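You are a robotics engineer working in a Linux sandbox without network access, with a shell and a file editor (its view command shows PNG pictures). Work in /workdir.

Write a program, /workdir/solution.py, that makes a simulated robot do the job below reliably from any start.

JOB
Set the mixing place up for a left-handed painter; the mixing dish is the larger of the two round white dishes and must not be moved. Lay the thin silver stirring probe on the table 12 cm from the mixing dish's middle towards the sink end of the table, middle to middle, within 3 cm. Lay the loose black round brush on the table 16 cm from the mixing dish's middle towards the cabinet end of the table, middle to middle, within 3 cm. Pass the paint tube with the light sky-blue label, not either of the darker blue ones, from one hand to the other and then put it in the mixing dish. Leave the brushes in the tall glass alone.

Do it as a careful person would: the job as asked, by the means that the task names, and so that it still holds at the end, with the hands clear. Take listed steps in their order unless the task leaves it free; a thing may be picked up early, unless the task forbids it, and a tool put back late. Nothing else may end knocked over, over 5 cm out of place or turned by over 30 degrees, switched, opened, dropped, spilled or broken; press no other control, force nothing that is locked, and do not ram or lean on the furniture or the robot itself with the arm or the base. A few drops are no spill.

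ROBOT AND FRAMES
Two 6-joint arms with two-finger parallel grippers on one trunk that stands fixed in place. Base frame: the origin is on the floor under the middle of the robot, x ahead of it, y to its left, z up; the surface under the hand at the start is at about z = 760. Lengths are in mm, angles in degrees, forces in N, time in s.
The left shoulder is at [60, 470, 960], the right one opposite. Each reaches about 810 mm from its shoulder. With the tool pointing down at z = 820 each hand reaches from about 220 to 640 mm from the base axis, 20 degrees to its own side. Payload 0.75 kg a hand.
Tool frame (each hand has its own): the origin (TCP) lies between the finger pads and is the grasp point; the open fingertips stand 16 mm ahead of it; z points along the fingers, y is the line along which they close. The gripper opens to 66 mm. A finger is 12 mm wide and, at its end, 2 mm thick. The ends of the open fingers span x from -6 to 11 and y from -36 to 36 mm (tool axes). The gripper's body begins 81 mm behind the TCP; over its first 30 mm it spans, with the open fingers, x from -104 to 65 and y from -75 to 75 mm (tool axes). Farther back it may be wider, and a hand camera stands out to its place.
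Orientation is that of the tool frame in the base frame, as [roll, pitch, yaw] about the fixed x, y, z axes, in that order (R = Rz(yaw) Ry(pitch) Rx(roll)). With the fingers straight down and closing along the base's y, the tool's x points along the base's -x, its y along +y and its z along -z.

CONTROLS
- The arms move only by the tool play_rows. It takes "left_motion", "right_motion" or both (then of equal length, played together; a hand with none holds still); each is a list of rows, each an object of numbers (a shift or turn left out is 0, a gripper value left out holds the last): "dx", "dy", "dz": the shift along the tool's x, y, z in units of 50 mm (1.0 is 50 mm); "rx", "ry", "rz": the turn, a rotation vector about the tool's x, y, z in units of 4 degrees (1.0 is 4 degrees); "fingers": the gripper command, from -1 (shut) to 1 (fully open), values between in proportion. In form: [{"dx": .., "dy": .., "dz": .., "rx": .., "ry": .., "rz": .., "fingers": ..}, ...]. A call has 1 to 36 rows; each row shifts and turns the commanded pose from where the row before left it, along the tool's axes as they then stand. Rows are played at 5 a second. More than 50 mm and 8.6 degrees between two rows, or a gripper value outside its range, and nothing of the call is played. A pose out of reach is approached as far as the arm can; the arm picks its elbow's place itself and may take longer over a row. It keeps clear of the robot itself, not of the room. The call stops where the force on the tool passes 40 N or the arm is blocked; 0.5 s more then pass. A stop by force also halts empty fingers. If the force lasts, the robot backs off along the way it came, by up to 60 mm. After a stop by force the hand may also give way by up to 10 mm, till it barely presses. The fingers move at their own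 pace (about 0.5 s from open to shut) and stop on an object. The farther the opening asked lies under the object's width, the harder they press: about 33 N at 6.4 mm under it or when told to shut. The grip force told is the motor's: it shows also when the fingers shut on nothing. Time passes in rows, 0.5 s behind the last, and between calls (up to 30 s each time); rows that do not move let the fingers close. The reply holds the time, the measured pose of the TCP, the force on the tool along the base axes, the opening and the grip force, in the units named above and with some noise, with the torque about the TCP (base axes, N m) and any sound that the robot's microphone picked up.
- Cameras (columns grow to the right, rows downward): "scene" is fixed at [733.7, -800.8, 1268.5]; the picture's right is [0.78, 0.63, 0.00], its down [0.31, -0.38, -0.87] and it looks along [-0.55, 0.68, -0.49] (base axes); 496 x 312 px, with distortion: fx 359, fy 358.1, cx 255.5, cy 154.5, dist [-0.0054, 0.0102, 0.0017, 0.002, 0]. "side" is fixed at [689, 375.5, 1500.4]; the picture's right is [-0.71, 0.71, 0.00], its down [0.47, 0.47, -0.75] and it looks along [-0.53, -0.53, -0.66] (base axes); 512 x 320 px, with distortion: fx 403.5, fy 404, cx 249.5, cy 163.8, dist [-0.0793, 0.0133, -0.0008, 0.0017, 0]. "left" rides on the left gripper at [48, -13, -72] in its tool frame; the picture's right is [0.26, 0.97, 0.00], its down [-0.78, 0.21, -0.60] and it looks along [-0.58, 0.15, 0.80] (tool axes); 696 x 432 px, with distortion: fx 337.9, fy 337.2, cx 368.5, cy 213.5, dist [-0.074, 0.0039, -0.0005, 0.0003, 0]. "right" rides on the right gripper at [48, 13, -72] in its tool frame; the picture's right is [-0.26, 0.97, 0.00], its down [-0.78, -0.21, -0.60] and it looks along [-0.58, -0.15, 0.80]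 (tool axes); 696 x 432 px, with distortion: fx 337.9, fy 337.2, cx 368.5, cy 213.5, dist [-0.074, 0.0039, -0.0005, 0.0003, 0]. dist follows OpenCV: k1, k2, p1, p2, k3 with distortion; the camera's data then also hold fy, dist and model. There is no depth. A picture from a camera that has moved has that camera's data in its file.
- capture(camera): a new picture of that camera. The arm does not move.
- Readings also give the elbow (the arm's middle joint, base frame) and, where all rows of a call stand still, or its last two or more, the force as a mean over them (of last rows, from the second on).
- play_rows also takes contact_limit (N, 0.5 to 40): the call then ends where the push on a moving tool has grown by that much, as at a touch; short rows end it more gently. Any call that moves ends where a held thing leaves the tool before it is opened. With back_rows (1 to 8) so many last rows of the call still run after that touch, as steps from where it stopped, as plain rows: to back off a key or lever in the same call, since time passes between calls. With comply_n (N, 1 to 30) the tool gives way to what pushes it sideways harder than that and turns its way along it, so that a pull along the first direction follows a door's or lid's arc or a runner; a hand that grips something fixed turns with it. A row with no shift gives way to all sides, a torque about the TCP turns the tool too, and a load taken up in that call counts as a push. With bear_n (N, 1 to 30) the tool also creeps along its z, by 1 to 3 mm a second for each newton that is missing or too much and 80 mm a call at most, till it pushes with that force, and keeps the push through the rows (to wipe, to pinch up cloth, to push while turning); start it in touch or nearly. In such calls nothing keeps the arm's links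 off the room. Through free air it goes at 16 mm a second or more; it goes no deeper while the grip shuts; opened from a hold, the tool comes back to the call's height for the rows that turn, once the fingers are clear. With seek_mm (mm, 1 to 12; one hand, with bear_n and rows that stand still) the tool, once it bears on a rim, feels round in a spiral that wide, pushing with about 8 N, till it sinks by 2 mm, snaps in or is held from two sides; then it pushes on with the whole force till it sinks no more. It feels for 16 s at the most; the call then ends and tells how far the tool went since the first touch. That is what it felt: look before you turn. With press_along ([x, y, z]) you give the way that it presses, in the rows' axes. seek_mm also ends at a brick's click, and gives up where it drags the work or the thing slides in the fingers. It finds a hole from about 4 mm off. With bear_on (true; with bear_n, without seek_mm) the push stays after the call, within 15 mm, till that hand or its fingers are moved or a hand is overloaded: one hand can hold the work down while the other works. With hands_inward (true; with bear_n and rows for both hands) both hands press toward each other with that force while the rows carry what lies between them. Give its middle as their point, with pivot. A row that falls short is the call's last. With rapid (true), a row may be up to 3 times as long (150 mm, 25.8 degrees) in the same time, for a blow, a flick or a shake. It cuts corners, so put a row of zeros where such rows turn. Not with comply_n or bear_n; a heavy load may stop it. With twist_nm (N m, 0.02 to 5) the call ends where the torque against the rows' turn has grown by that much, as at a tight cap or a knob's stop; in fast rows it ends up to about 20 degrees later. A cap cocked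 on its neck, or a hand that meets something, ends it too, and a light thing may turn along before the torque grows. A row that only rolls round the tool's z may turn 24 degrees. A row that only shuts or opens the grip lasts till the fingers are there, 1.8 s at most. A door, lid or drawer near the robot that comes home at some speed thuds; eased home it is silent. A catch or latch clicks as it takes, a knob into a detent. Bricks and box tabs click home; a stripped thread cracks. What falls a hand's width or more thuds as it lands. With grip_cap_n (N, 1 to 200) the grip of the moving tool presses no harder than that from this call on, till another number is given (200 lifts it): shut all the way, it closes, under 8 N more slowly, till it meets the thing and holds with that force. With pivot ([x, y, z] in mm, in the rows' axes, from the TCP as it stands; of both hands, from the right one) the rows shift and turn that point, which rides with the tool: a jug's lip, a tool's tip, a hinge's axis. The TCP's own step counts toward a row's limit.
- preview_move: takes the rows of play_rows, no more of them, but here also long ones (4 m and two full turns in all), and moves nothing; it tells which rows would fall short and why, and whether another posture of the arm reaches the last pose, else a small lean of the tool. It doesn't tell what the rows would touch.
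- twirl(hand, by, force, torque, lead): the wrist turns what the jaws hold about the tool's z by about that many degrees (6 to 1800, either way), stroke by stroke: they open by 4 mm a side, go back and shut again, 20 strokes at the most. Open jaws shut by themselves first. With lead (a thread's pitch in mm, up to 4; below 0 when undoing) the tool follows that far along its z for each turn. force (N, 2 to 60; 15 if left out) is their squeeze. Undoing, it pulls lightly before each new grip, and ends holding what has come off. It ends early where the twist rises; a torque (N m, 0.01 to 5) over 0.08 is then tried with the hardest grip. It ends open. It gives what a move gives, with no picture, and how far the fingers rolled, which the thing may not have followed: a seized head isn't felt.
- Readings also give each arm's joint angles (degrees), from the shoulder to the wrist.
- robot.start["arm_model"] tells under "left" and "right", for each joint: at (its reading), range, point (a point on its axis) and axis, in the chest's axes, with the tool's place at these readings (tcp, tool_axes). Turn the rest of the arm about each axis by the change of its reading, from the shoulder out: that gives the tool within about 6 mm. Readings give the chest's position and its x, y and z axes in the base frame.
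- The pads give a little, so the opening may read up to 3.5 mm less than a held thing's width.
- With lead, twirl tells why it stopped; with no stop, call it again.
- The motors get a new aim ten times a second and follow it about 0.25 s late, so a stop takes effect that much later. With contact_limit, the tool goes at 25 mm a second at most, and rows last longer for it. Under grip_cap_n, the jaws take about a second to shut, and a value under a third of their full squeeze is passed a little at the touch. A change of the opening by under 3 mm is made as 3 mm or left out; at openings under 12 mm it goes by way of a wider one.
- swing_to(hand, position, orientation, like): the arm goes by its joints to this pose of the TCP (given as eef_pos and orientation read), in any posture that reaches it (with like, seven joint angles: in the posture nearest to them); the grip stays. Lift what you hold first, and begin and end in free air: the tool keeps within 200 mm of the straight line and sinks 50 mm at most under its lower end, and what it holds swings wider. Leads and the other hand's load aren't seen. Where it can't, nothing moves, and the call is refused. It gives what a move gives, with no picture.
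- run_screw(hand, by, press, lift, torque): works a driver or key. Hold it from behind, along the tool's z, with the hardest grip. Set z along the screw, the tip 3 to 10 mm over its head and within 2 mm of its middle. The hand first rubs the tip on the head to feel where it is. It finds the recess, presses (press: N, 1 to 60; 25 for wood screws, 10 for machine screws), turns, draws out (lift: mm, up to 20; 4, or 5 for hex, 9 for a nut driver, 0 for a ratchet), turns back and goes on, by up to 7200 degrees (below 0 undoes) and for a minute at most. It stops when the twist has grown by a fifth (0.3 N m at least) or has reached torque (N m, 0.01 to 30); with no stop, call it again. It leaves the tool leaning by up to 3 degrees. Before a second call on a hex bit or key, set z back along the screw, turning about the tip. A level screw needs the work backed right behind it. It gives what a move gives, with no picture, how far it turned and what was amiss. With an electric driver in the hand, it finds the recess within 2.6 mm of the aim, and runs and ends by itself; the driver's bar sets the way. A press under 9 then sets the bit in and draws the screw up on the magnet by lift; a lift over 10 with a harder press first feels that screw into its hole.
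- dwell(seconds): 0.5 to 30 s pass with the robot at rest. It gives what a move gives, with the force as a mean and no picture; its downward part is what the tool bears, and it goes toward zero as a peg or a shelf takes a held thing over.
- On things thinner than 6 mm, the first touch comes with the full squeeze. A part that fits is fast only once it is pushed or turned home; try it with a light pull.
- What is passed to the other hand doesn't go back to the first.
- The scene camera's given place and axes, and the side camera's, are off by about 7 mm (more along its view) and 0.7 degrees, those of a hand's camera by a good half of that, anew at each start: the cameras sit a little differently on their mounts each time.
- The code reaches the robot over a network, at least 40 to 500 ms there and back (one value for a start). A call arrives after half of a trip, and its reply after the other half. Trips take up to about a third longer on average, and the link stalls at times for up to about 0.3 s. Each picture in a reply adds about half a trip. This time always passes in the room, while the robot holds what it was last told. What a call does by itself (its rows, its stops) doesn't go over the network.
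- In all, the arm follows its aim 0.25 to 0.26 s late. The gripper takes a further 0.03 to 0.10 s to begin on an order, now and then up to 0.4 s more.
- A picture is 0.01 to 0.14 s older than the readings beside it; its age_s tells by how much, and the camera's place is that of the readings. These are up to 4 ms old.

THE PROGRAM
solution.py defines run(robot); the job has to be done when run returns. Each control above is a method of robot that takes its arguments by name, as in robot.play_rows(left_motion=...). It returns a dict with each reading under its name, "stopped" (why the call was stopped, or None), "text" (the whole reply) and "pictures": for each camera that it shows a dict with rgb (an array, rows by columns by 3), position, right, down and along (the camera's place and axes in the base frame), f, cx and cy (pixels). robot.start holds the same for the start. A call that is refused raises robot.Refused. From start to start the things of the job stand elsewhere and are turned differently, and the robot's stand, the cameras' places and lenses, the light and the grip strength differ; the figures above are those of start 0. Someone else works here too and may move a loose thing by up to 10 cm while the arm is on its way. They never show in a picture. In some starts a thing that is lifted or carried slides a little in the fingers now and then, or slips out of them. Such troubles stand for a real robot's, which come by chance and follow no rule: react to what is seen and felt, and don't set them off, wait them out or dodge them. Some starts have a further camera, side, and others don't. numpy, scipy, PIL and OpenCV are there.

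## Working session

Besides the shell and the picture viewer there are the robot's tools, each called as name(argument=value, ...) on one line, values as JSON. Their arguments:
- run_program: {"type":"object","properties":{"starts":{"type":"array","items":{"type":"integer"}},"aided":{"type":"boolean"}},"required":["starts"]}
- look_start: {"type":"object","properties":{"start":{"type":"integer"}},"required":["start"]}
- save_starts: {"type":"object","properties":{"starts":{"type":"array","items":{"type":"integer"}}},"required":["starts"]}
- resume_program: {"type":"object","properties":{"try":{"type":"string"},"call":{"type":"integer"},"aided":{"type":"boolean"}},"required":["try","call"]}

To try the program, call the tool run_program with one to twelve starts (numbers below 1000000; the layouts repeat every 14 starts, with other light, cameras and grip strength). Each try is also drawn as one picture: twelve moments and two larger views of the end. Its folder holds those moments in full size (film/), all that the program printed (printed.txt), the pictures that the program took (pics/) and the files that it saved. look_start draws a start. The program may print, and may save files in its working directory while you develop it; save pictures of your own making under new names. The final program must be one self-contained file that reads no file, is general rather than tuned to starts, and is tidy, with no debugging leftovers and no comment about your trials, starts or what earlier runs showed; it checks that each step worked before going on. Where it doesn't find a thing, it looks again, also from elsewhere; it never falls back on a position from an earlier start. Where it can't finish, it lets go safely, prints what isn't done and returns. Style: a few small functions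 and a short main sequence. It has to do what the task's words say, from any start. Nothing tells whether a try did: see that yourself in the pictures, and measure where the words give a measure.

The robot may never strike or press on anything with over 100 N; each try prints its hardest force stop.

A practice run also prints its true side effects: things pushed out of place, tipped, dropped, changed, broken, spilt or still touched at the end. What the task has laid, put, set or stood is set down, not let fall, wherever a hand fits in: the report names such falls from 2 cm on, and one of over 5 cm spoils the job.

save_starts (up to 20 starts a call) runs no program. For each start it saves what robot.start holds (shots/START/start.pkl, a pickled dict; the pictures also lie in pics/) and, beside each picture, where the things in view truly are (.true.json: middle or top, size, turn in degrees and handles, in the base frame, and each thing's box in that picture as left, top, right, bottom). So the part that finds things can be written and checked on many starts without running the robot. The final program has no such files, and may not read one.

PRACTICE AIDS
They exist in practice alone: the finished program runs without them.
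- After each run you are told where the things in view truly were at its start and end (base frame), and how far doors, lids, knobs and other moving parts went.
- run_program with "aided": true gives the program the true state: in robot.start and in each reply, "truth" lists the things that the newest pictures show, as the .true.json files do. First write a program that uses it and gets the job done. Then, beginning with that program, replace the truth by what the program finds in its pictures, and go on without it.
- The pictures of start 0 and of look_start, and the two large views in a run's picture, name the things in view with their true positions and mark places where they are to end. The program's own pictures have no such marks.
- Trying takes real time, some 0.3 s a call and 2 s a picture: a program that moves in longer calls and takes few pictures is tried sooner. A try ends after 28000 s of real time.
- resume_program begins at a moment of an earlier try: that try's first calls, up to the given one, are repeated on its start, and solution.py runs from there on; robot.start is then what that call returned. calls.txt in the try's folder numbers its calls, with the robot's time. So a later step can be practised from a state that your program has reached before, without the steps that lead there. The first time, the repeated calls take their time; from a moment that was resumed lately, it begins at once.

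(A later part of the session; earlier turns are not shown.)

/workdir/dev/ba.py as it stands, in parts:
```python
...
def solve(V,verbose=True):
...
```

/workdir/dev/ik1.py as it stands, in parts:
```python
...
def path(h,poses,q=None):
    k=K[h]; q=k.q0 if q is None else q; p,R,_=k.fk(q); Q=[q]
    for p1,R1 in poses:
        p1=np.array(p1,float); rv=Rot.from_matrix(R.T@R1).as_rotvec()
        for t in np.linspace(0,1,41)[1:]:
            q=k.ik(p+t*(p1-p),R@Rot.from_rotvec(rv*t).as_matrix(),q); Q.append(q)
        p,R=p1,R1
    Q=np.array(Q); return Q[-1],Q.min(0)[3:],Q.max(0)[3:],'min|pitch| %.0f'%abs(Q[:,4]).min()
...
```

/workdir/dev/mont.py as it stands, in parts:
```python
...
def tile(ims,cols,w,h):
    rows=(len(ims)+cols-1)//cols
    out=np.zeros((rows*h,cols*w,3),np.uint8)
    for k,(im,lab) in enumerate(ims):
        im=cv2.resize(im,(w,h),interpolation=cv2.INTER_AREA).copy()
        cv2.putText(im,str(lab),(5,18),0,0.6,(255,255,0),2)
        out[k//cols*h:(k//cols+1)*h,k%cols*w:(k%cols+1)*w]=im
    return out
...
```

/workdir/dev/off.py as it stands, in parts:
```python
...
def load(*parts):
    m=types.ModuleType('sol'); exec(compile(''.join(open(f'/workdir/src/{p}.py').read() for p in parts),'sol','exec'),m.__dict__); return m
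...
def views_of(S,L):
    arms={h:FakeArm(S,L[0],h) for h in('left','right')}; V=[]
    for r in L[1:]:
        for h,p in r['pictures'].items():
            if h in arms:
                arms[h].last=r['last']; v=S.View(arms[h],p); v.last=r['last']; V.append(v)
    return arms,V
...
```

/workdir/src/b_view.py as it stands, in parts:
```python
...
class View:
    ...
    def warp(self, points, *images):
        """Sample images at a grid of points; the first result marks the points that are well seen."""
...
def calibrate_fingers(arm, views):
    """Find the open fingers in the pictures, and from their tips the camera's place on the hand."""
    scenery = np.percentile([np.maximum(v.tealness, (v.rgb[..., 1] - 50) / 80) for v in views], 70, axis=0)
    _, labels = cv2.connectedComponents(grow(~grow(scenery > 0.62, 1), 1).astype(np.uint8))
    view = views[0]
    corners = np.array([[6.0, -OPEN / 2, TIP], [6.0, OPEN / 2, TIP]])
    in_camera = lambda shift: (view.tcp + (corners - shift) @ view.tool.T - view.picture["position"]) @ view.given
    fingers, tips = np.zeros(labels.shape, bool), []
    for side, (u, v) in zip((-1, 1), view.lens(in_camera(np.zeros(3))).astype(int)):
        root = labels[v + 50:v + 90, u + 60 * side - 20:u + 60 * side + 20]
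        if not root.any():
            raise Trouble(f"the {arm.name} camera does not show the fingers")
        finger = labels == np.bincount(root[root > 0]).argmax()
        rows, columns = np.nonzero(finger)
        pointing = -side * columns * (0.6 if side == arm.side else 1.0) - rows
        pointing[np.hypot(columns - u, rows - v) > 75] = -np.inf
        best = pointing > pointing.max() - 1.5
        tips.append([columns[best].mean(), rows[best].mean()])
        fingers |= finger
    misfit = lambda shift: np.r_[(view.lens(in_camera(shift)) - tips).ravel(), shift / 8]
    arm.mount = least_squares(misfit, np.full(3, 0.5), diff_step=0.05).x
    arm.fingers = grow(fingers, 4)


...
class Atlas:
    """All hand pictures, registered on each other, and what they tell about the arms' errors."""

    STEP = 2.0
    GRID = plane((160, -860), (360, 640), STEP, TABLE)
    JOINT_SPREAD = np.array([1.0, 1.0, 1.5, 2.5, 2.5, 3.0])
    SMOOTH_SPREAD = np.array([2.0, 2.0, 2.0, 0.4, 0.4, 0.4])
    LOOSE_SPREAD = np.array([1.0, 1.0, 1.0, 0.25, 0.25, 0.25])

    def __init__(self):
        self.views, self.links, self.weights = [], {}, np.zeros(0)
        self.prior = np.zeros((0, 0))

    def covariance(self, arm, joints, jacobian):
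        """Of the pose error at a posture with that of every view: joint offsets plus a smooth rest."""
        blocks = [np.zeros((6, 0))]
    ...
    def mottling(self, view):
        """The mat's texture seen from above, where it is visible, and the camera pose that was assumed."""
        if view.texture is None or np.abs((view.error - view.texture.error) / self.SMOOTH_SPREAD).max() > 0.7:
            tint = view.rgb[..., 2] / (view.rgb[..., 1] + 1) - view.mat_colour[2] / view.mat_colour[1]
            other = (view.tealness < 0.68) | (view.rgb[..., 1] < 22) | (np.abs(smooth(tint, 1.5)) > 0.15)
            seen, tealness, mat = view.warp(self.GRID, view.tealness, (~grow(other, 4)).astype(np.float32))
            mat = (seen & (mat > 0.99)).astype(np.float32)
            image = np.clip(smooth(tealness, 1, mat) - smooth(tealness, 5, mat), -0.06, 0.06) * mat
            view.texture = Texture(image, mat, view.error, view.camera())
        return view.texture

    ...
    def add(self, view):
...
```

```bash
cd /workdir; cat > dev/hyp.py <<'E'
import pickle, numpy as np
from scipy.optimize import minimize
from scipy.linalg import block_diag
np.set_printoptions(precision=2,suppress=True,linewidth=200)
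D=[]
for st in (3,8,9,16):
    E=pickle.load(open(f'runs/005_start{st}/err.pkl','rb'))
    for h in('left','right'):
        if (st,h)==(16,'left'): continue
        e=[x for x in E if x[0]==h and x[-1]>60]
        D.append((np.array([x[1] for x in e]),np.vstack([x[2] for x in e]),np.concatenate([x[3] for x in e]),np.vstack([block_diag(x[5],x[5]) for x in e])))
def nll(z,show=False):
    s=np.exp(z); t=0
    for q,J,e,T in D:
        n=len(q); near=np.exp(-.5*(((q[:,None]-q)/[40,30,40,60,50,120])**2).sum(-1))
        K=J*s[:6]**2@J.T+T*np.r_[[s[6]]*3,s[7],s[7],s[8]]**2@T.T+np.kron(near,np.diag(np.repeat(s[9:11],3)**2))+np.diag(np.tile(np.repeat(s[11:13],3)**2,n))
        w=np.linalg.solve(K,e); t+=.5*e@w+.5*np.linalg.slogdet(K)[1]
        if show: print(s[:6]**2*(J.T@w),np.r_[[s[6]]*3,s[7],s[7],s[8]]**2*(T.T@w))
    return t
z=np.log([1,1,1.5,2.5,2.5,3,1,1,1,2,.4,1,.25]); print(nll(z))
r=minimize(nll,z,method='L-BFGS-B',bounds=[(-3,3)]*13); print(r.fun,np.exp(r.x)); nll(r.x,True)
E
python3 dev/hyp.py
```

```text
49.292741548316855
-312.7134414643603 [0.86 0.31 0.35 2.92 1.62 0.45 1.98 0.24 1.6  1.03 0.14 0.28 0.06]
[ 1.62  0.44 -0.61 -5.27 -0.44  0.23] [ 1.69 -1.72 -0.71 -0.   -0.12 -2.86]
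[ 0.44  0.15  0.01 -2.14 -0.43 -0.01] [ 3.61 -0.08 -1.28  0.31 -0.29 -0.11]
[-0.96 -0.02 -0.15  2.86 -1.72 -0.  ] [ 1.74 -1.32 -0.74 -0.25 -0.32  0.02]
[ 0.43  0.02  0.32 -0.85 -3.63  0.13] [ 3.05 -0.92 -1.68 -0.31 -0.29  1.61]
[-0.88  0.01  0.18  3.47 -0.39 -0.17] [ 3.2  -1.43 -1.36 -0.11 -0.38  2.12]
[-0.43 -0.37  0.28  0.42  1.22  0.02] [ 2.18 -1.   -2.57  0.12  0.01  0.3 ]
[ 0.47  0.48 -0.41 -2.51 -0.22  0.08] [ 2.83 -0.11 -1.96 -0.04 -0.24  1.07]
```

```bash
cd /workdir; python3 - <<'E'
s=open('src/b_view.py').read()
s=s.replace("[1.0, 1.0, 1.5, 2.5, 2.5, 3.0]","[0.9, 0.4, 0.4, 3.0, 1.8, 1.8]").replace("[2.0, 2.0, 2.0, 0.4, 0.4, 0.4]","[1.5, 1.5, 1.5, 0.25, 0.25, 0.25]").replace("[1.0, 1.0, 1.0, 0.25, 0.25, 0.25]","[0.7, 0.7, 0.7, 0.12, 0.12, 0.12]")
s=s.replace("/ self.SMOOTH_SPREAD).max() > 0.7","/ self.SMOOTH_SPREAD).max() > 1.2")
s=s.replace("[[6.0, -OPEN / 2, TIP], [6.0, OPEN / 2, TIP]]","[[8.7, -OPEN / 2, TIP - 1], [8.7, OPEN / 2, TIP - 1]]")
s=s.replace("scenery > 0.62","scenery > 0.5")
open('src/b_view.py','w').write(s)
E
cat > dev/crops.py <<'E'
import sys; sys.path.insert(0,'dev')
from off import *
import cv2
S=load('a_head','b_view'); ims=[]; rods=[]
for st in (3,8,9,16):
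    L=pickle.load(open(f'runs/005_start{st}/log.pkl','rb')); arms,V=views_of(S,L)
    for a in arms.values(): S.calibrate_fingers(a,[v for v in V if v.arm is a][:5]); print(st,a.name,a.mount)
    A=S.Atlas()
    for v in V: A.add(v)
    pickle.dump(([v.error for v in V],{h:(a.mount,a.fingers) for h,a in arms.items()}),open(f'runs/005_start{st}/fit.pkl','wb'))
    import json,glob
    T={t['name']:t for f in glob.glob(f'shots/{st}/pics/*.true.json') for t in json.load(open(f))['things']}
    c=np.array(T['cerulean blue tube']['centre']); d=np.array(T['cerulean blue tube cap']['centre'])-c; d[2]=0; d/=np.linalg.norm(d)
    def crop(c,d,L,W,z):
        n=np.array([-d[1],d[0],0]); i,j=np.meshgrid(np.arange(-W,W,.5),np.arange(-L,L,.5),indexing='ij'); P=c+j[...,None]*d+i[...,None]*n; P[...,2]=z
        o=[v.warp(P,v.rgb) for v in V]; o.sort(key=lambda x:-x[0].mean()); return [x[1].astype(np.uint8) for x in o[:2]]
    t=crop(c,d,60,25,770); ims.append(np.vstack(t))
    print('  tube',[t[0][62,120+2*s].tolist() for s in (-25,0,10,18,24,28,38)],V[0].mat_colour)
    rods.append(np.vstack(crop(np.array(T['round brush']['centre']),np.array([1.,0,0]),110,12.5,764)+crop(np.array(T['stirring probe']['centre']),np.array([1.,0,0]),110,12.5,764)))
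out=np.vstack([np.hstack([a,b]) for a,b in zip(ims,rods)])
for x in (120,460): out[::4,x]=(255,255,0)
out=np.hstack([out[:400],out[400:]])
cv2.imwrite('view/a.png',cv2.resize(out,None,fx=1.3,fy=1.3)[...,::-1])
E
python3 dev/crops.py
```

```text
3 left [3.6 1.5 1.2]
3 right [ 2.2  0.6 -3.7]
  tube [[175, 174, 188], [137, 148, 153], [125, 142, 154], [110, 156, 184], [74, 135, 176], [69, 131, 175], [129, 130, 134]] [ 38.1  95.1 101.2]
8 left [ 4.9  1.6 -2.2]
8 right [-5.3 -0.6  2.7]
  tube [[191, 192, 204], [187, 200, 206], [201, 217, 225], [183, 209, 221], [159, 201, 220], [140, 192, 217], [156, 160, 165]] [ 50.  119.  124.6]
9 left [-3.2 -0.4 -0.2]
9 right [ 1.7 -1.6 10.4]
  tube [[173, 204, 234], [89, 130, 147], [79, 117, 133], [62, 104, 123], [59, 94, 111], [87, 104, 111], [108, 117, 115]] [ 31.   91.7 104.3]
16 left [-1.5  4.1 -3.3]
16 right [ 0.1  4.4 -1. ]
  tube [[211, 207, 219], [168, 184, 192], [129, 172, 191], [41, 115, 161], [41, 117, 163], [98, 114, 127], [180, 181, 185]] [ 42.1  99.9 103.4]
```

View /workdir/view/a.png

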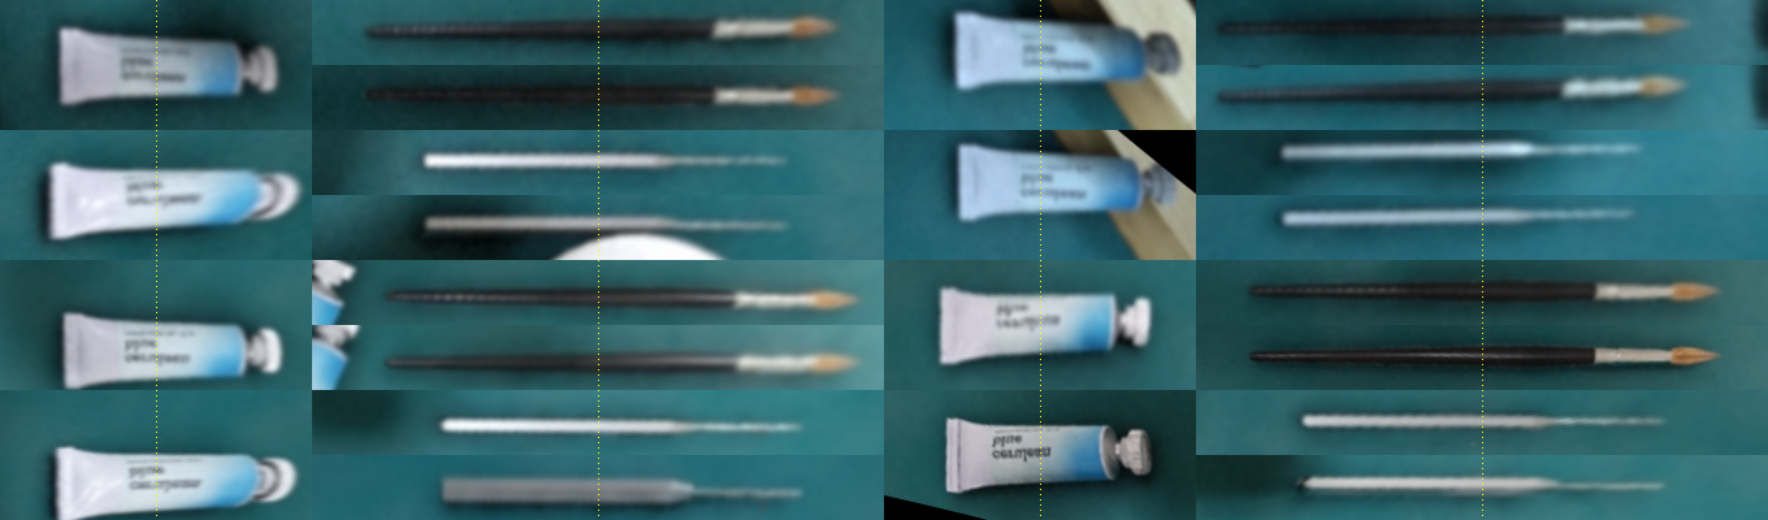

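```bash
cd /workdir; ls -la . src dev runs; cat src/a_head.py; cat src/b_view.py
```

```text
.:
total 40
drwxr-xr-x  9 agent agent 4096 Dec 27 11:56 .
drwxr-xr-x 22 root  root  4096 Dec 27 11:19 ..
drwxr-xr-x  2 agent agent 4096 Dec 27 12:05 dev
drwxr-xr-x  2 agent agent 4096 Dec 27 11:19 pics
drwxr-xr-x  9 agent agent 4096 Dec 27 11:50 runs
drwxr-xr-x 22 agent agent 4096 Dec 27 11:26 shots
-rw-r--r--  1 agent agent 2060 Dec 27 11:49 solution.py
drwxr-xr-x  2 agent agent 4096 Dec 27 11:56 src
drwxr-xr-x  3 agent agent 4096 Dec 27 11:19 start0
drwxr-xr-x  2 agent agent 4096 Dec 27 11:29 view

dev:
total 64
drwxr-xr-x 2 agent agent 4096 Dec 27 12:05 .
drwxr-xr-x 9 agent agent 4096 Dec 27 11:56 ..
-rw-r--r-- 1 agent agent 4498 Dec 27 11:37 ba.py
-rw-r--r-- 1 agent agent 1591 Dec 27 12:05 crops.py
-rw-r--r-- 1 agent agent 1774 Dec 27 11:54 fing.py
-rw-r--r-- 1 agent agent  629 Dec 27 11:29 geo.py
-rw-r--r-- 1 agent agent 1155 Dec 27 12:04 hyp.py
-rw-r--r-- 1 agent agent  925 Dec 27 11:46 ik1.py
-rw-r--r-- 1 agent agent 1206 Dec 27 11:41 kin.py
-rw-r--r-- 1 agent agent  627 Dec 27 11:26 mont.py
-rw-r--r-- 1 agent agent 1126 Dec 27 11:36 o1.py
-rw-r--r-- 1 agent agent 1964 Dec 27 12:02 off.py
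-rw-r--r-- 1 agent agent  814 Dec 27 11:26 summ.py
-rw-r--r-- 1 agent agent  831 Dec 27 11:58 tex.py
-rw-r--r-- 1 agent agent 1535 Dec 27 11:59 tex2.py

runs:
total 36
drwxr-xr-x 9 agent agent 4096 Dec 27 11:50 .
drwxr-xr-x 9 agent agent 4096 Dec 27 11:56 ..
drwxr-xr-x 4 agent agent 4096 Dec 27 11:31 002_start1
drwxr-xr-x 4 agent agent 4096 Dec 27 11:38 003_start1
drwxr-xr-x 4 agent agent 4096 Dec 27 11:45 004_start2
drwxr-xr-x 4 agent agent 4096 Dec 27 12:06 005_start16
drwxr-xr-x 4 agent agent 4096 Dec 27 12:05 005_start3
drwxr-xr-x 4 agent agent 4096 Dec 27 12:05 005_start8
drwxr-xr-x 4 agent agent 4096 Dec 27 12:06 005_start9

src:
total 28
drwxr-xr-x 2 agent agent  4096 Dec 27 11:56 .
drwxr-xr-x 9 agent agent  4096 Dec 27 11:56 ..
-rw-r--r-- 1 agent agent  4102 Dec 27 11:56 a_head.py
-rw-r--r-- 1 agent agent 11437 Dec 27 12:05 b_view.py
"""Set the mixing place up for a left-handed painter.

The mottled mat serves as a calibration target: every hand picture is registered on it, which gives
the true pose of the hand. Things are found in top-down warps of those pictures.
Lengths are in mm, angles in degrees, and all poses are true poses in the base frame.
"""
from collections import namedtuple

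import cv2
import numpy as np
from scipy.optimize import least_squares
from scipy.spatial.transform import Rotation

TABLE = 760.0
TIP = 16.0                                   # fingertips ahead of the TCP
OPEN = 66.0
UP = np.array([0.0, 0.0, 1.0])
SINKWARD = np.array([0.0, 1.0])              # the sink is on the robot's left, the cabinet on its right


class Trouble(Exception):
    """A step did not work."""


# ---------------------------------------------------------------- geometry

def turn(vector):
    return Rotation.from_rotvec(vector, degrees=True).as_matrix()


def turn_of(matrix):
    return Rotation.from_matrix(matrix).as_rotvec(degrees=True)


def heading(angle):
    return np.array([np.cos(np.radians(angle)), np.sin(np.radians(angle))])


def bearing(vector):
    return np.degrees(np.arctan2(vector[1], vector[0]))


def wrap(angle):
    return (angle + 180) % 360 - 180


def attitude(yaw=0.0, tilt=0.0, spin=0.0):
    """Tool axes: fingers down, raised by tilt towards the heading yaw, then spun about themselves."""
    return turn([0, 0, yaw]) @ turn([0, -tilt, 0]) @ np.diag([-1.0, 1.0, -1.0]) @ turn([0, 0, spin])


class Chain:
    """Kinematics of one arm."""

    JOINTS = [0, 1, 3, 4, 5, 6]

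    def __init__(self, model, chest):
        self.zero, self.limits, points, axes = (
            np.array(model[key], float)[self.JOINTS] for key in ("at", "range", "point", "axis"))
        self.points = points + chest
        self.axes = axes / np.linalg.norm(axes, axis=1, keepdims=True)
        self.tcp = np.array(model["tcp"]) + chest
        self.tool = Rotation.from_matrix(np.transpose(model["tool_axes"])).as_matrix()
        self.shoulder = self.points[1]
        self.hand_length = np.linalg.norm(self.tcp - self.points[4])

    def forward(self, joints):
        """Position, axes and Jacobian (mm and degrees per degree) of the tool."""
        rot, shift, axes, points = np.eye(3), np.zeros(3), [], []
        for axis, point, step in zip(self.axes, self.points, turn(self.axes * (joints - self.zero)[:, None])):
            axes.append(rot @ axis)
            points.append(rot @ point + shift)
            shift, rot = shift + rot @ (point - step @ point), rot @ step
        tcp = rot @ self.tcp + shift
        return tcp, rot @ self.tool, np.vstack([np.radians(np.cross(axes, tcp - points)).T, np.transpose(axes)])

    def stretch(self, position, axes):
        """Distance from the shoulder to the wrist."""
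        return np.linalg.norm(position - self.hand_length * axes[:, 2] - self.shoulder)

    def inverse(self, position, axes):
        """Joint angles for a pose, with the elbow up and the wrist bent downwards, or None."""
        if self.stretch(position, axes) > 600:
            return None
        azimuth = bearing(position - self.hand_length * axes[:, 2] - self.shoulder)
        joints = np.array([azimuth * self.axes[0, 2], 10.0, 90.0, 0.0, 80.0, 0.0])
        start, first, _ = self.forward(joints)
        swing = np.cross(first[:, 2], axes[:, 2])
        swing *= np.degrees(np.arccos(np.clip(first[:, 2] @ axes[:, 2], -1, 1))) / (np.linalg.norm(swing) + 1e-9)
        spin = turn_of((turn(swing) @ first).T @ axes)
        for part in np.minimum(np.arange(1, 13) / 8, 1):
            now, now_axes, jacobian = self.forward(joints)
            aim = turn(swing * part) @ first @ turn(spin * part)
            miss = np.r_[start + part * (position - start) - now, turn_of(aim @ now_axes.T)]
            joints = joints + np.linalg.lstsq(jacobian, miss, rcond=None)[0]
        joints[5] = wrap(joints[5])
        within = np.all((joints > self.limits[:, 0] + 4) & (joints < self.limits[:, 1] - 4))
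        return joints if within and np.abs(miss).max() < 0.5 else None


# ---------------------------------------------------------------- pictures

def saturation(rgb):
    """How teal each pixel is; shadows leave this unchanged."""
    level = (rgb[..., 1] + rgb[..., 2]) / 2
    return (level - rgb[..., 0]) / (level + 2)


def grow(mask, radius):
    disc = cv2.getStructuringElement(cv2.MORPH_ELLIPSE, (2 * radius + 1, 2 * radius + 1))
    return cv2.dilate(mask.astype(np.uint8), disc) > 0


def smooth(image, sigma, weight=None):
    if weight is None:
        return cv2.GaussianBlur(image.astype(np.float32), (0, 0), sigma)
    return smooth(image * weight, sigma) / (smooth(weight, sigma) + 1e-6)


def plane(corner, shape, step, z):
    """Points of a level grid: rows run along x, columns along y."""
    rows, columns = np.indices(shape, np.float32)
    return np.dstack([corner[0] + step * rows, corner[1] + step * columns, np.full(shape, z, np.float32)])


class View:
    """A hand picture with the error of the hand's pose as read (shift of the TCP and turn about it)."""

    def __init__(self, arm, picture):
        self.arm, self.picture, self.joints = arm, picture, arm.joints()
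        self.tcp, self.tool, self.jacobian = arm.chain.forward(self.joints)
        self.given = Rotation.from_matrix(
            np.transpose([picture["right"], picture["down"], picture["along"]])).as_matrix()
        self.error, self.texture = np.zeros(6), None
        self.rgb = smooth(picture["rgb"], 0.7)
        tealness = saturation(smooth(self.rgb, 1.0))
        likely = (tealness > 0.35) & (self.rgb[..., 1] > 35)
        self.mat_colour = np.median(self.rgb[likely], axis=0) if likely.any() else np.array([30.0, 100, 100])
        self.mat_tealness = saturation(self.mat_colour)
        self.tealness = tealness / self.mat_tealness

    def camera(self):
        rot = turn(self.error[3:])
        lever = self.picture["position"] + self.tool @ self.arm.mount - self.tcp
        return self.tcp + self.error[:3] + rot @ lever, rot @ self.given

    def lens(self, points):
        """Pixels of points given in the camera's axes."""
        picture = self.picture
        k1, k2, p1, p2 = picture["dist"][:4]
        x, y = np.moveaxis(points[..., :2] / np.maximum(points[..., 2:], 1e-3), -1, 0)
        x, y = np.clip(x, -1.6, 1.6), np.clip(y, -1.6, 1.6)
        r2 = x * x + y * y
        gain = 1 + k1 * r2 + k2 * r2 * r2
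        u = (x * gain + 2 * p1 * x * y + p2 * (r2 + 2 * x * x)) * picture["f"] + picture["cx"]
        v = (y * gain + 2 * p2 * x * y + p1 * (r2 + 2 * y * y)) * picture["fy"] + picture["cy"]
        return np.stack([u, v], -1).astype(np.float32)

    def pixels(self, points):
        place, axes = self.camera()
        return self.lens((points - place) @ axes)

    def warp(self, points, *images):
        """Sample images at a grid of points; the first result marks the points that are well seen."""
        place, _ = self.camera()
        pixels = self.pixels(points)
        seen = cv2.remap((~self.arm.fingers).astype(np.float32), pixels, None, cv2.INTER_LINEAR) > 0.99
        seen &= np.linalg.norm(points - place, axis=-1) < 2.4 * (place[2] - points[..., 2])
        return [seen] + [cv2.remap(image, pixels, None, cv2.INTER_LINEAR) for image in images]


def calibrate_fingers(arm, views):
    """Find the open fingers in the pictures, and from their tips the camera's place on the hand."""
    scenery = np.percentile([np.maximum(v.tealness, (v.rgb[..., 1] - 50) / 80) for v in views], 70, axis=0)
    _, labels = cv2.connectedComponents(grow(~grow(scenery > 0.5, 1), 1).astype(np.uint8))
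    view = views[0]
    corners = np.array([[8.7, -OPEN / 2, TIP - 1], [8.7, OPEN / 2, TIP - 1]])
    in_camera = lambda shift: (view.tcp + (corners - shift) @ view.tool.T - view.picture["position"]) @ view.given
    fingers, tips = np.zeros(labels.shape, bool), []
    for side, (u, v) in zip((-1, 1), view.lens(in_camera(np.zeros(3))).astype(int)):
        root = labels[v + 50:v + 90, u + 60 * side - 20:u + 60 * side + 20]
        if not root.any():
            raise Trouble(f"the {arm.name} camera does not show the fingers")
        finger = labels == np.bincount(root[root > 0]).argmax()
        rows, columns = np.nonzero(finger)
        pointing = -side * columns * (0.6 if side == arm.side else 1.0) - rows
        pointing[np.hypot(columns - u, rows - v) > 75] = -np.inf
        best = pointing > pointing.max() - 1.5
        tips.append([columns[best].mean(), rows[best].mean()])
        fingers |= finger
    misfit = lambda shift: np.r_[(view.lens(in_camera(shift)) - tips).ravel(), shift / 8]
    arm.mount = least_squares(misfit, np.full(3, 0.5), diff_step=0.05).x
    arm.fingers = grow(fingers, 4)


# ---------------------------------------------------------------- true poses, from the mat's mottling

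Texture = namedtuple("Texture", "image mat error camera")


class Atlas:
    """All hand pictures, registered on each other, and what they tell about the arms' errors."""

    STEP = 2.0
    GRID = plane((160, -860), (360, 640), STEP, TABLE)
    JOINT_SPREAD = np.array([0.9, 0.4, 0.4, 3.0, 1.8, 1.8])
    SMOOTH_SPREAD = np.array([1.5, 1.5, 1.5, 0.25, 0.25, 0.25])
    LOOSE_SPREAD = np.array([0.7, 0.7, 0.7, 0.12, 0.12, 0.12])

    def __init__(self):
        self.views, self.links, self.weights = [], {}, np.zeros(0)
        self.prior = np.zeros((0, 0))

    def covariance(self, arm, joints, jacobian):
        """Of the pose error at a posture with that of every view: joint offsets plus a smooth rest."""
        blocks = [np.zeros((6, 0))]
        for view in self.views:
            near = np.exp(-0.5 * np.sum(((joints - view.joints) / [40, 30, 40, 60, 50, 120]) ** 2))
            block = jacobian * self.JOINT_SPREAD ** 2 @ view.jacobian.T + np.diag(near * self.SMOOTH_SPREAD ** 2)
            blocks.append(block * (view.arm is arm))
        return np.hstack(blocks)

    def error(self, arm, joints):
        return self.covariance(arm, joints, arm.chain.forward(joints)[2]) @ self.weights

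    def mottling(self, view):
        """The mat's texture seen from above, where it is visible, and the camera pose that was assumed."""
        if view.texture is None or np.abs((view.error - view.texture.error) / self.SMOOTH_SPREAD).max() > 1.2:
            tint = view.rgb[..., 2] / (view.rgb[..., 1] + 1) - view.mat_colour[2] / view.mat_colour[1]
            other = (view.tealness < 0.68) | (view.rgb[..., 1] < 22) | (np.abs(smooth(tint, 1.5)) > 0.15)
            seen, tealness, mat = view.warp(self.GRID, view.tealness, (~grow(other, 4)).astype(np.float32))
            mat = (seen & (mat > 0.99)).astype(np.float32)
            image = np.clip(smooth(tealness, 1, mat) - smooth(tealness, 5, mat), -0.06, 0.06) * mat
            view.texture = Texture(image, mat, view.error, view.camera())
        return view.texture

    def match(self, first, second, reach, half=13):
        """Pairs of points where patches of two textures agree with one homography."""
        cover = np.minimum(*(cv2.blur(texture.mat, (2 * half + 1,) * 2) for texture in (first, second)))
        padded = np.pad(second.image, reach)
        pairs = []
        for i, j in np.argwhere(cover[half:-half:half, half:-half:half] > 0.7) * half:
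            size = 2 * half + 1
            fit = cv2.matchTemplate(padded[i:i + size + 2 * reach, j:j + size + 2 * reach],
                                    first.image[i:i + size, j:j + size], cv2.TM_CCOEFF_NORMED)
            _, peak, _, (column, row) = cv2.minMaxLoc(fit)
            if peak > 0.55 and 0 < min(row, column) and max(row, column) < 2 * reach:
                low, high = fit[[row - 1, row], [column, column - 1]], fit[[row + 1, row], [column, column + 1]]
                shift = np.array([row, column]) - reach + (low - high) / (2 * (low + high - 2 * peak) - 1e-9)
                point = self.GRID[i + half, j + half]
                pairs.append([point, point + np.r_[shift * self.STEP, 0]])
        if len(pairs) < 7:
            return None
        pairs = np.array(pairs)
        _, agree = cv2.findHomography(pairs[:, 0, :2].copy(), pairs[:, 1, :2].copy(), cv2.RANSAC, 2.0)
        return pairs[agree[:, 0] > 0] if agree is not None and agree.sum() >= 7 else None

    def link(self, index, reach):
        """Match one view with the earlier ones that share the most mat with it."""
        mine = self.mottling(self.views[index])
        shared = [np.vdot(mine.mat, other.texture.mat) for other in self.views[:index]]
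        for other in np.argsort(shared)[::-1][:4]:
            theirs = self.mottling(self.views[other])
            pairs = self.match(mine, theirs, reach)
            self.links.pop((index, other), None)
            if pairs is not None:
                self.links[index, other] = [(pairs[:, k] - place) @ axes
                                            for k, (place, axes) in enumerate((mine.camera, theirs.camera))]

    @staticmethod
    def landing(view, camera, rays):
        """Where rays meet the table, and the derivatives of that and of the camera's height by the error."""
        place, axes = camera
        rays = rays @ axes.T
        points = place + rays * (TABLE - place[2]) / rays[:, 2:]
        levers = np.vstack([points, place]) - view.tcp - view.error[:3]
        spins = np.radians(np.cross(np.eye(3), levers[:, None])).transpose(0, 2, 1)
        motion = np.concatenate([np.broadcast_to(np.eye(3), spins.shape), spins], axis=2)
        slope = motion[:-1, :2] - (rays[:, :2] / rays[:, 2:])[:, :, None] * motion[:-1, 2:]
        return points[:, :2].ravel(), slope.reshape(-1, 6), motion[-1, 2]

    def adjust(self):
        """Gauss-Newton steps on the errors of all views."""
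        stiffness = np.linalg.inv(self.prior)
        errors = np.concatenate([view.error for view in self.views])
        for tolerance in (50, 10, 3, 2):
            normal, gradient = stiffness.copy(), stiffness @ errors
            cameras = [view.camera() for view in self.views]
            for pair, rays in self.links.items():
                (a, slope_a, rise_a), (b, slope_b, rise_b) = (
                    self.landing(self.views[k], cameras[k], ray) for k, ray in zip(pair, rays))
                height = sum(cameras[k][0][2] - TABLE for k in pair)
                noise = height / 600
                miss = (a - b) / noise
                slope = np.hstack([slope_a, -slope_b]) / noise - np.outer(miss, np.r_[rise_a, rise_b]) / height
                trusted = slope.T / (1 + (miss / tolerance) ** 2)
                cells = np.concatenate([np.arange(6) + 6 * k for k in pair])
                normal[np.ix_(cells, cells)] += trusted @ slope
                gradient[cells] += trusted @ miss
            errors = errors - np.linalg.solve(normal, gradient)
            for view, error in zip(self.views, errors.reshape(-1, 6)):
                view.error = error
        self.weights = stiffness @ errors

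    def add(self, view):
        view.error = self.error(view.arm, view.joints)
        known = sum(self.views[index].arm is view.arm for index in {pair[0] for pair in self.links})
        self.views.append(view)
        row = self.covariance(view.arm, view.joints, view.jacobian)
        self.prior = np.block([[self.prior, row[:, :-6].T], [row[:, :-6], row[:, -6:] + np.diag(self.LOOSE_SPREAD ** 2)]])
        for reach in (24, 10, 4) if known < 3 else (10, 4):
            self.link(len(self.views) - 1, reach)
            self.adjust()
```

```bash
cd /workdir; cat dev/off.py; cat dev/mont.py; cat dev/crops.py; cat solution.py
```

```text
import sys, pickle, time, types
import numpy as np
np.set_printoptions(precision=1,suppress=True,linewidth=200)
def load(*parts):
    m=types.ModuleType('sol'); exec(compile(''.join(open(f'/workdir/src/{p}.py').read() for p in parts),'sol','exec'),m.__dict__); return m
class FakeArm:
    def __init__(s,S,start,h):
        s.name=h; s.side=1 if h=='left' else -1; s.chain=S.Chain(start['arm_model'][h],np.array(start['chest position'])); s.mount=np.zeros(3)
    def joints(s): return np.array(s.last[s.name+'_joint angles'])[s.chain.JOINTS]
def views_of(S,L):
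    arms={h:FakeArm(S,L[0],h) for h in('left','right')}; V=[]
    for r in L[1:]:
        for h,p in r['pictures'].items():
            if h in arms:
                arms[h].last=r['last']; v=S.View(arms[h],p); v.last=r['last']; V.append(v)
    return arms,V
if __name__=='__main__':
    S=load('a_head','b_view')
    for st in sys.argv[1:]:
        L=pickle.load(open(f'runs/005_start{st}/log.pkl','rb')); arms,V=views_of(S,L)
        for a in arms.values(): S.calibrate_fingers(a,[v for v in V if v.arm is a][:4]); print(st,a.name,a.mount)
        A=S.Atlas(); t=time.time(); P=[]
        for v in V: P.append(A.error(v.arm,v.joints)); A.add(v); v.first=v.error.copy()
        print('time',time.time()-t)
        ms=[np.median(abs(A.landing(V[a],V[a].camera(),r[0])[0]-A.landing(V[b],V[b].camera(),r[1])[0])) for (a,b),r in A.links.items()]
        print('links',len(ms),np.percentile(ms,[50,90,100]).round(2).tolist(),[sum(len(r[0]) for p,r in A.links.items() if k in p) for k in range(len(V))])
        for k,v in enumerate(V):
            n=sum(len(r[0]) for p,r in A.links.items() if k in p)
            if st==sys.argv[1]: print(v.arm.name[0],v.tcp.round(),n,'err',v.error,'innov',v.first-P[k])
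        pickle.dump([(v.arm.name,v.joints,v.jacobian,v.error,v.tcp,v.tool,v.last,sum(len(r[0]) for p,r in A.links.items() if k in p)) for k,v in enumerate(V)],open(f'runs/005_start{st}/err.pkl','wb'))
import pickle, cv2, numpy as np, sys
def tile(ims,cols,w,h):
    rows=(len(ims)+cols-1)//cols
    out=np.zeros((rows*h,cols*w,3),np.uint8)
    for k,(im,lab) in enumerate(ims):
        im=cv2.resize(im,(w,h),interpolation=cv2.INTER_AREA).copy()
        cv2.putText(im,str(lab),(5,18),0,0.6,(255,255,0),2)
        out[k//cols*h:(k//cols+1)*h,k%cols*w:(k%cols+1)*w]=im
    return out
if __name__=='__main__':
    for cam in ['scene','left','right']:
        ims=[(pickle.load(open(f'shots/{i}/start.pkl','rb'))['pictures'][cam]['rgb'],i) for i in range(16)]
        cv2.imwrite(f'view/m_{cam}.png',tile(ims,4,496,312)[...,::-1])
import sys; sys.path.insert(0,'dev')
from off import *
import cv2
S=load('a_head','b_view'); ims=[]; rods=[]
for st in (3,8,9,16):
    L=pickle.load(open(f'runs/005_start{st}/log.pkl','rb')); arms,V=views_of(S,L)
    for a in arms.values(): S.calibrate_fingers(a,[v for v in V if v.arm is a][:5]); print(st,a.name,a.mount)
    A=S.Atlas()
    for v in V: A.add(v)
    pickle.dump(([v.error for v in V],{h:(a.mount,a.fingers) for h,a in arms.items()}),open(f'runs/005_start{st}/fit.pkl','wb'))
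    import json,glob
    T={t['name']:t for f in glob.glob(f'shots/{st}/pics/*.true.json') for t in json.load(open(f))['things']}
    c=np.array(T['cerulean blue tube']['centre']); d=np.array(T['cerulean blue tube cap']['centre'])-c; d[2]=0; d/=np.linalg.norm(d)
    def crop(c,d,L,W,z):
        n=np.array([-d[1],d[0],0]); i,j=np.meshgrid(np.arange(-W,W,.5),np.arange(-L,L,.5),indexing='ij'); P=c+j[...,None]*d+i[...,None]*n; P[...,2]=z
        o=[v.warp(P,v.rgb) for v in V]; o.sort(key=lambda x:-x[0].mean()); return [x[1].astype(np.uint8) for x in o[:2]]
    t=crop(c,d,60,25,770); ims.append(np.vstack(t))
    print('  tube',[t[0][62,120+2*s].tolist() for s in (-25,0,10,18,24,28,38)],V[0].mat_colour)
    rods.append(np.vstack(crop(np.array(T['round brush']['centre']),np.array([1.,0,0]),110,12.5,764)+crop(np.array(T['stirring probe']['centre']),np.array([1.,0,0]),110,12.5,764)))
out=np.vstack([np.hstack([a,b]) for a,b in zip(ims,rods)])
for x in (120,460): out[::4,x]=(255,255,0)
out=np.hstack([out[:400],out[400:]])
cv2.imwrite('view/a.png',cv2.resize(out,None,fx=1.3,fy=1.3)[...,::-1])
import numpy as np, pickle, time
from scipy.spatial.transform import Rotation as Rot
np.set_printoptions(precision=1,suppress=True,linewidth=200)
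LOG=[]
def pose(r,h): return np.array(r[h+'_eef_pos']),Rot.from_euler('xyz',r[h+'_orientation'],degrees=True).as_matrix()
DOWN=np.diag([-1.,1,-1])
def ori(yaw=0,tilt=0): return Rot.from_euler('z',yaw,degrees=True).as_matrix()@Rot.from_euler('y',-tilt,degrees=True).as_matrix()@DOWN
def rows(p0,R0,p1,R1,step=40,ang=7,**kw):
    rv=Rot.from_matrix(R0.T@R1).as_rotvec(degrees=True)
    n=int(max(1,np.ceil(np.linalg.norm(p1-p0)/step),np.ceil(np.linalg.norm(rv)/ang)))
    out=[];R=R0
    for i in range(n):
        d=R.T@(p1-p0)/n/50; w=rv/n/4
        out.append(dict(dx=d[0],dy=d[1],dz=d[2],rx=w[0],ry=w[1],rz=w[2],**kw))
        R=R@Rot.from_rotvec(rv/n,degrees=True).as_matrix()
    return [{k:float(v) for k,v in r.items()} for r in out]
def run(robot):
    last=[robot.start]
    roll=lambda a:Rot.from_euler('z',a,degrees=True).as_matrix()
    def go(h,p,R,snap=True):
        p=np.array(p,float)
        r=robot.play_rows(**{h+'_motion':rows(*pose(last[0],h),p,R)}); last[0]=r
        if r['stopped'] or np.linalg.norm(pose(r,h)[0]-p)>25: print(h,p,pose(r,h)[0],r['stopped'])
        if snap:
            c=robot.capture(camera=h); c['last']=r; LOG.append(c)
    go('left',[300,250,1000],ori(),False)
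    for h,s in(('right',1),('left',-1)):
        P=[([330,-180,980],0,-20,0),([330,-100,950],50,-10,0),([420,-200,900],0,0,0),([420,-200,815],0,0,0),([330,-30,850],0,0,0),([330,-30,815],60,0,0),([400,50,850],55,30,0),([330,-100,900],60,10,70),([330,-40,900],90,60,180),([380,-10,900],90,60,180),([330,-100,950],60,10,70),([300,-250,980],0,-10,0)]
        if s==1: P=[([330,-520,980],0,-20,0),([330,-350,980],0,-20,0),([380,-480,815],70,0,0),([380,-380,900],-70,0,0)]+P
        else: P=[([330,-150,980],0,-20,0)]+P[1:]
        for p,yaw,t,ro in P:
            go(h,[p[0],s*p[1],p[2]],ori(s*yaw,t)@roll(s*ro))
        go(h,[300,-350*s,1000],ori(),False)
    pickle.dump([robot.start]+LOG,open('log.pkl','wb'))
```

```bash
cd /workdir; cat > dev/f2.py <<'E'
import sys; sys.path.insert(0,'dev')
from off import *
import cv2
S=load('a_head','b_view'); ims=[]
for st in (3,8,9,16):
    L=pickle.load(open(f'runs/005_start{st}/log.pkl','rb')); arms,V=views_of(S,L)
    row=[]
    for a in arms.values():
        vs=[v for v in V if v.arm is a][:4]
        sc=np.percentile([np.maximum(v.tealness, (v.rgb[..., 1] - 50) / 80) for v in vs], 70, axis=0)
        row.append(np.clip(sc*200,0,255).astype(np.uint8)[100:400,100:640][...,None].repeat(3,2))
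    row.append(vs[1].picture['rgb'][100:400,100:640])
    ims.append(np.hstack(row))
cv2.imwrite('view/a.png',np.vstack(ims)[...,::-1])
E
python dev/f2.py
```

```text
(no output)
```

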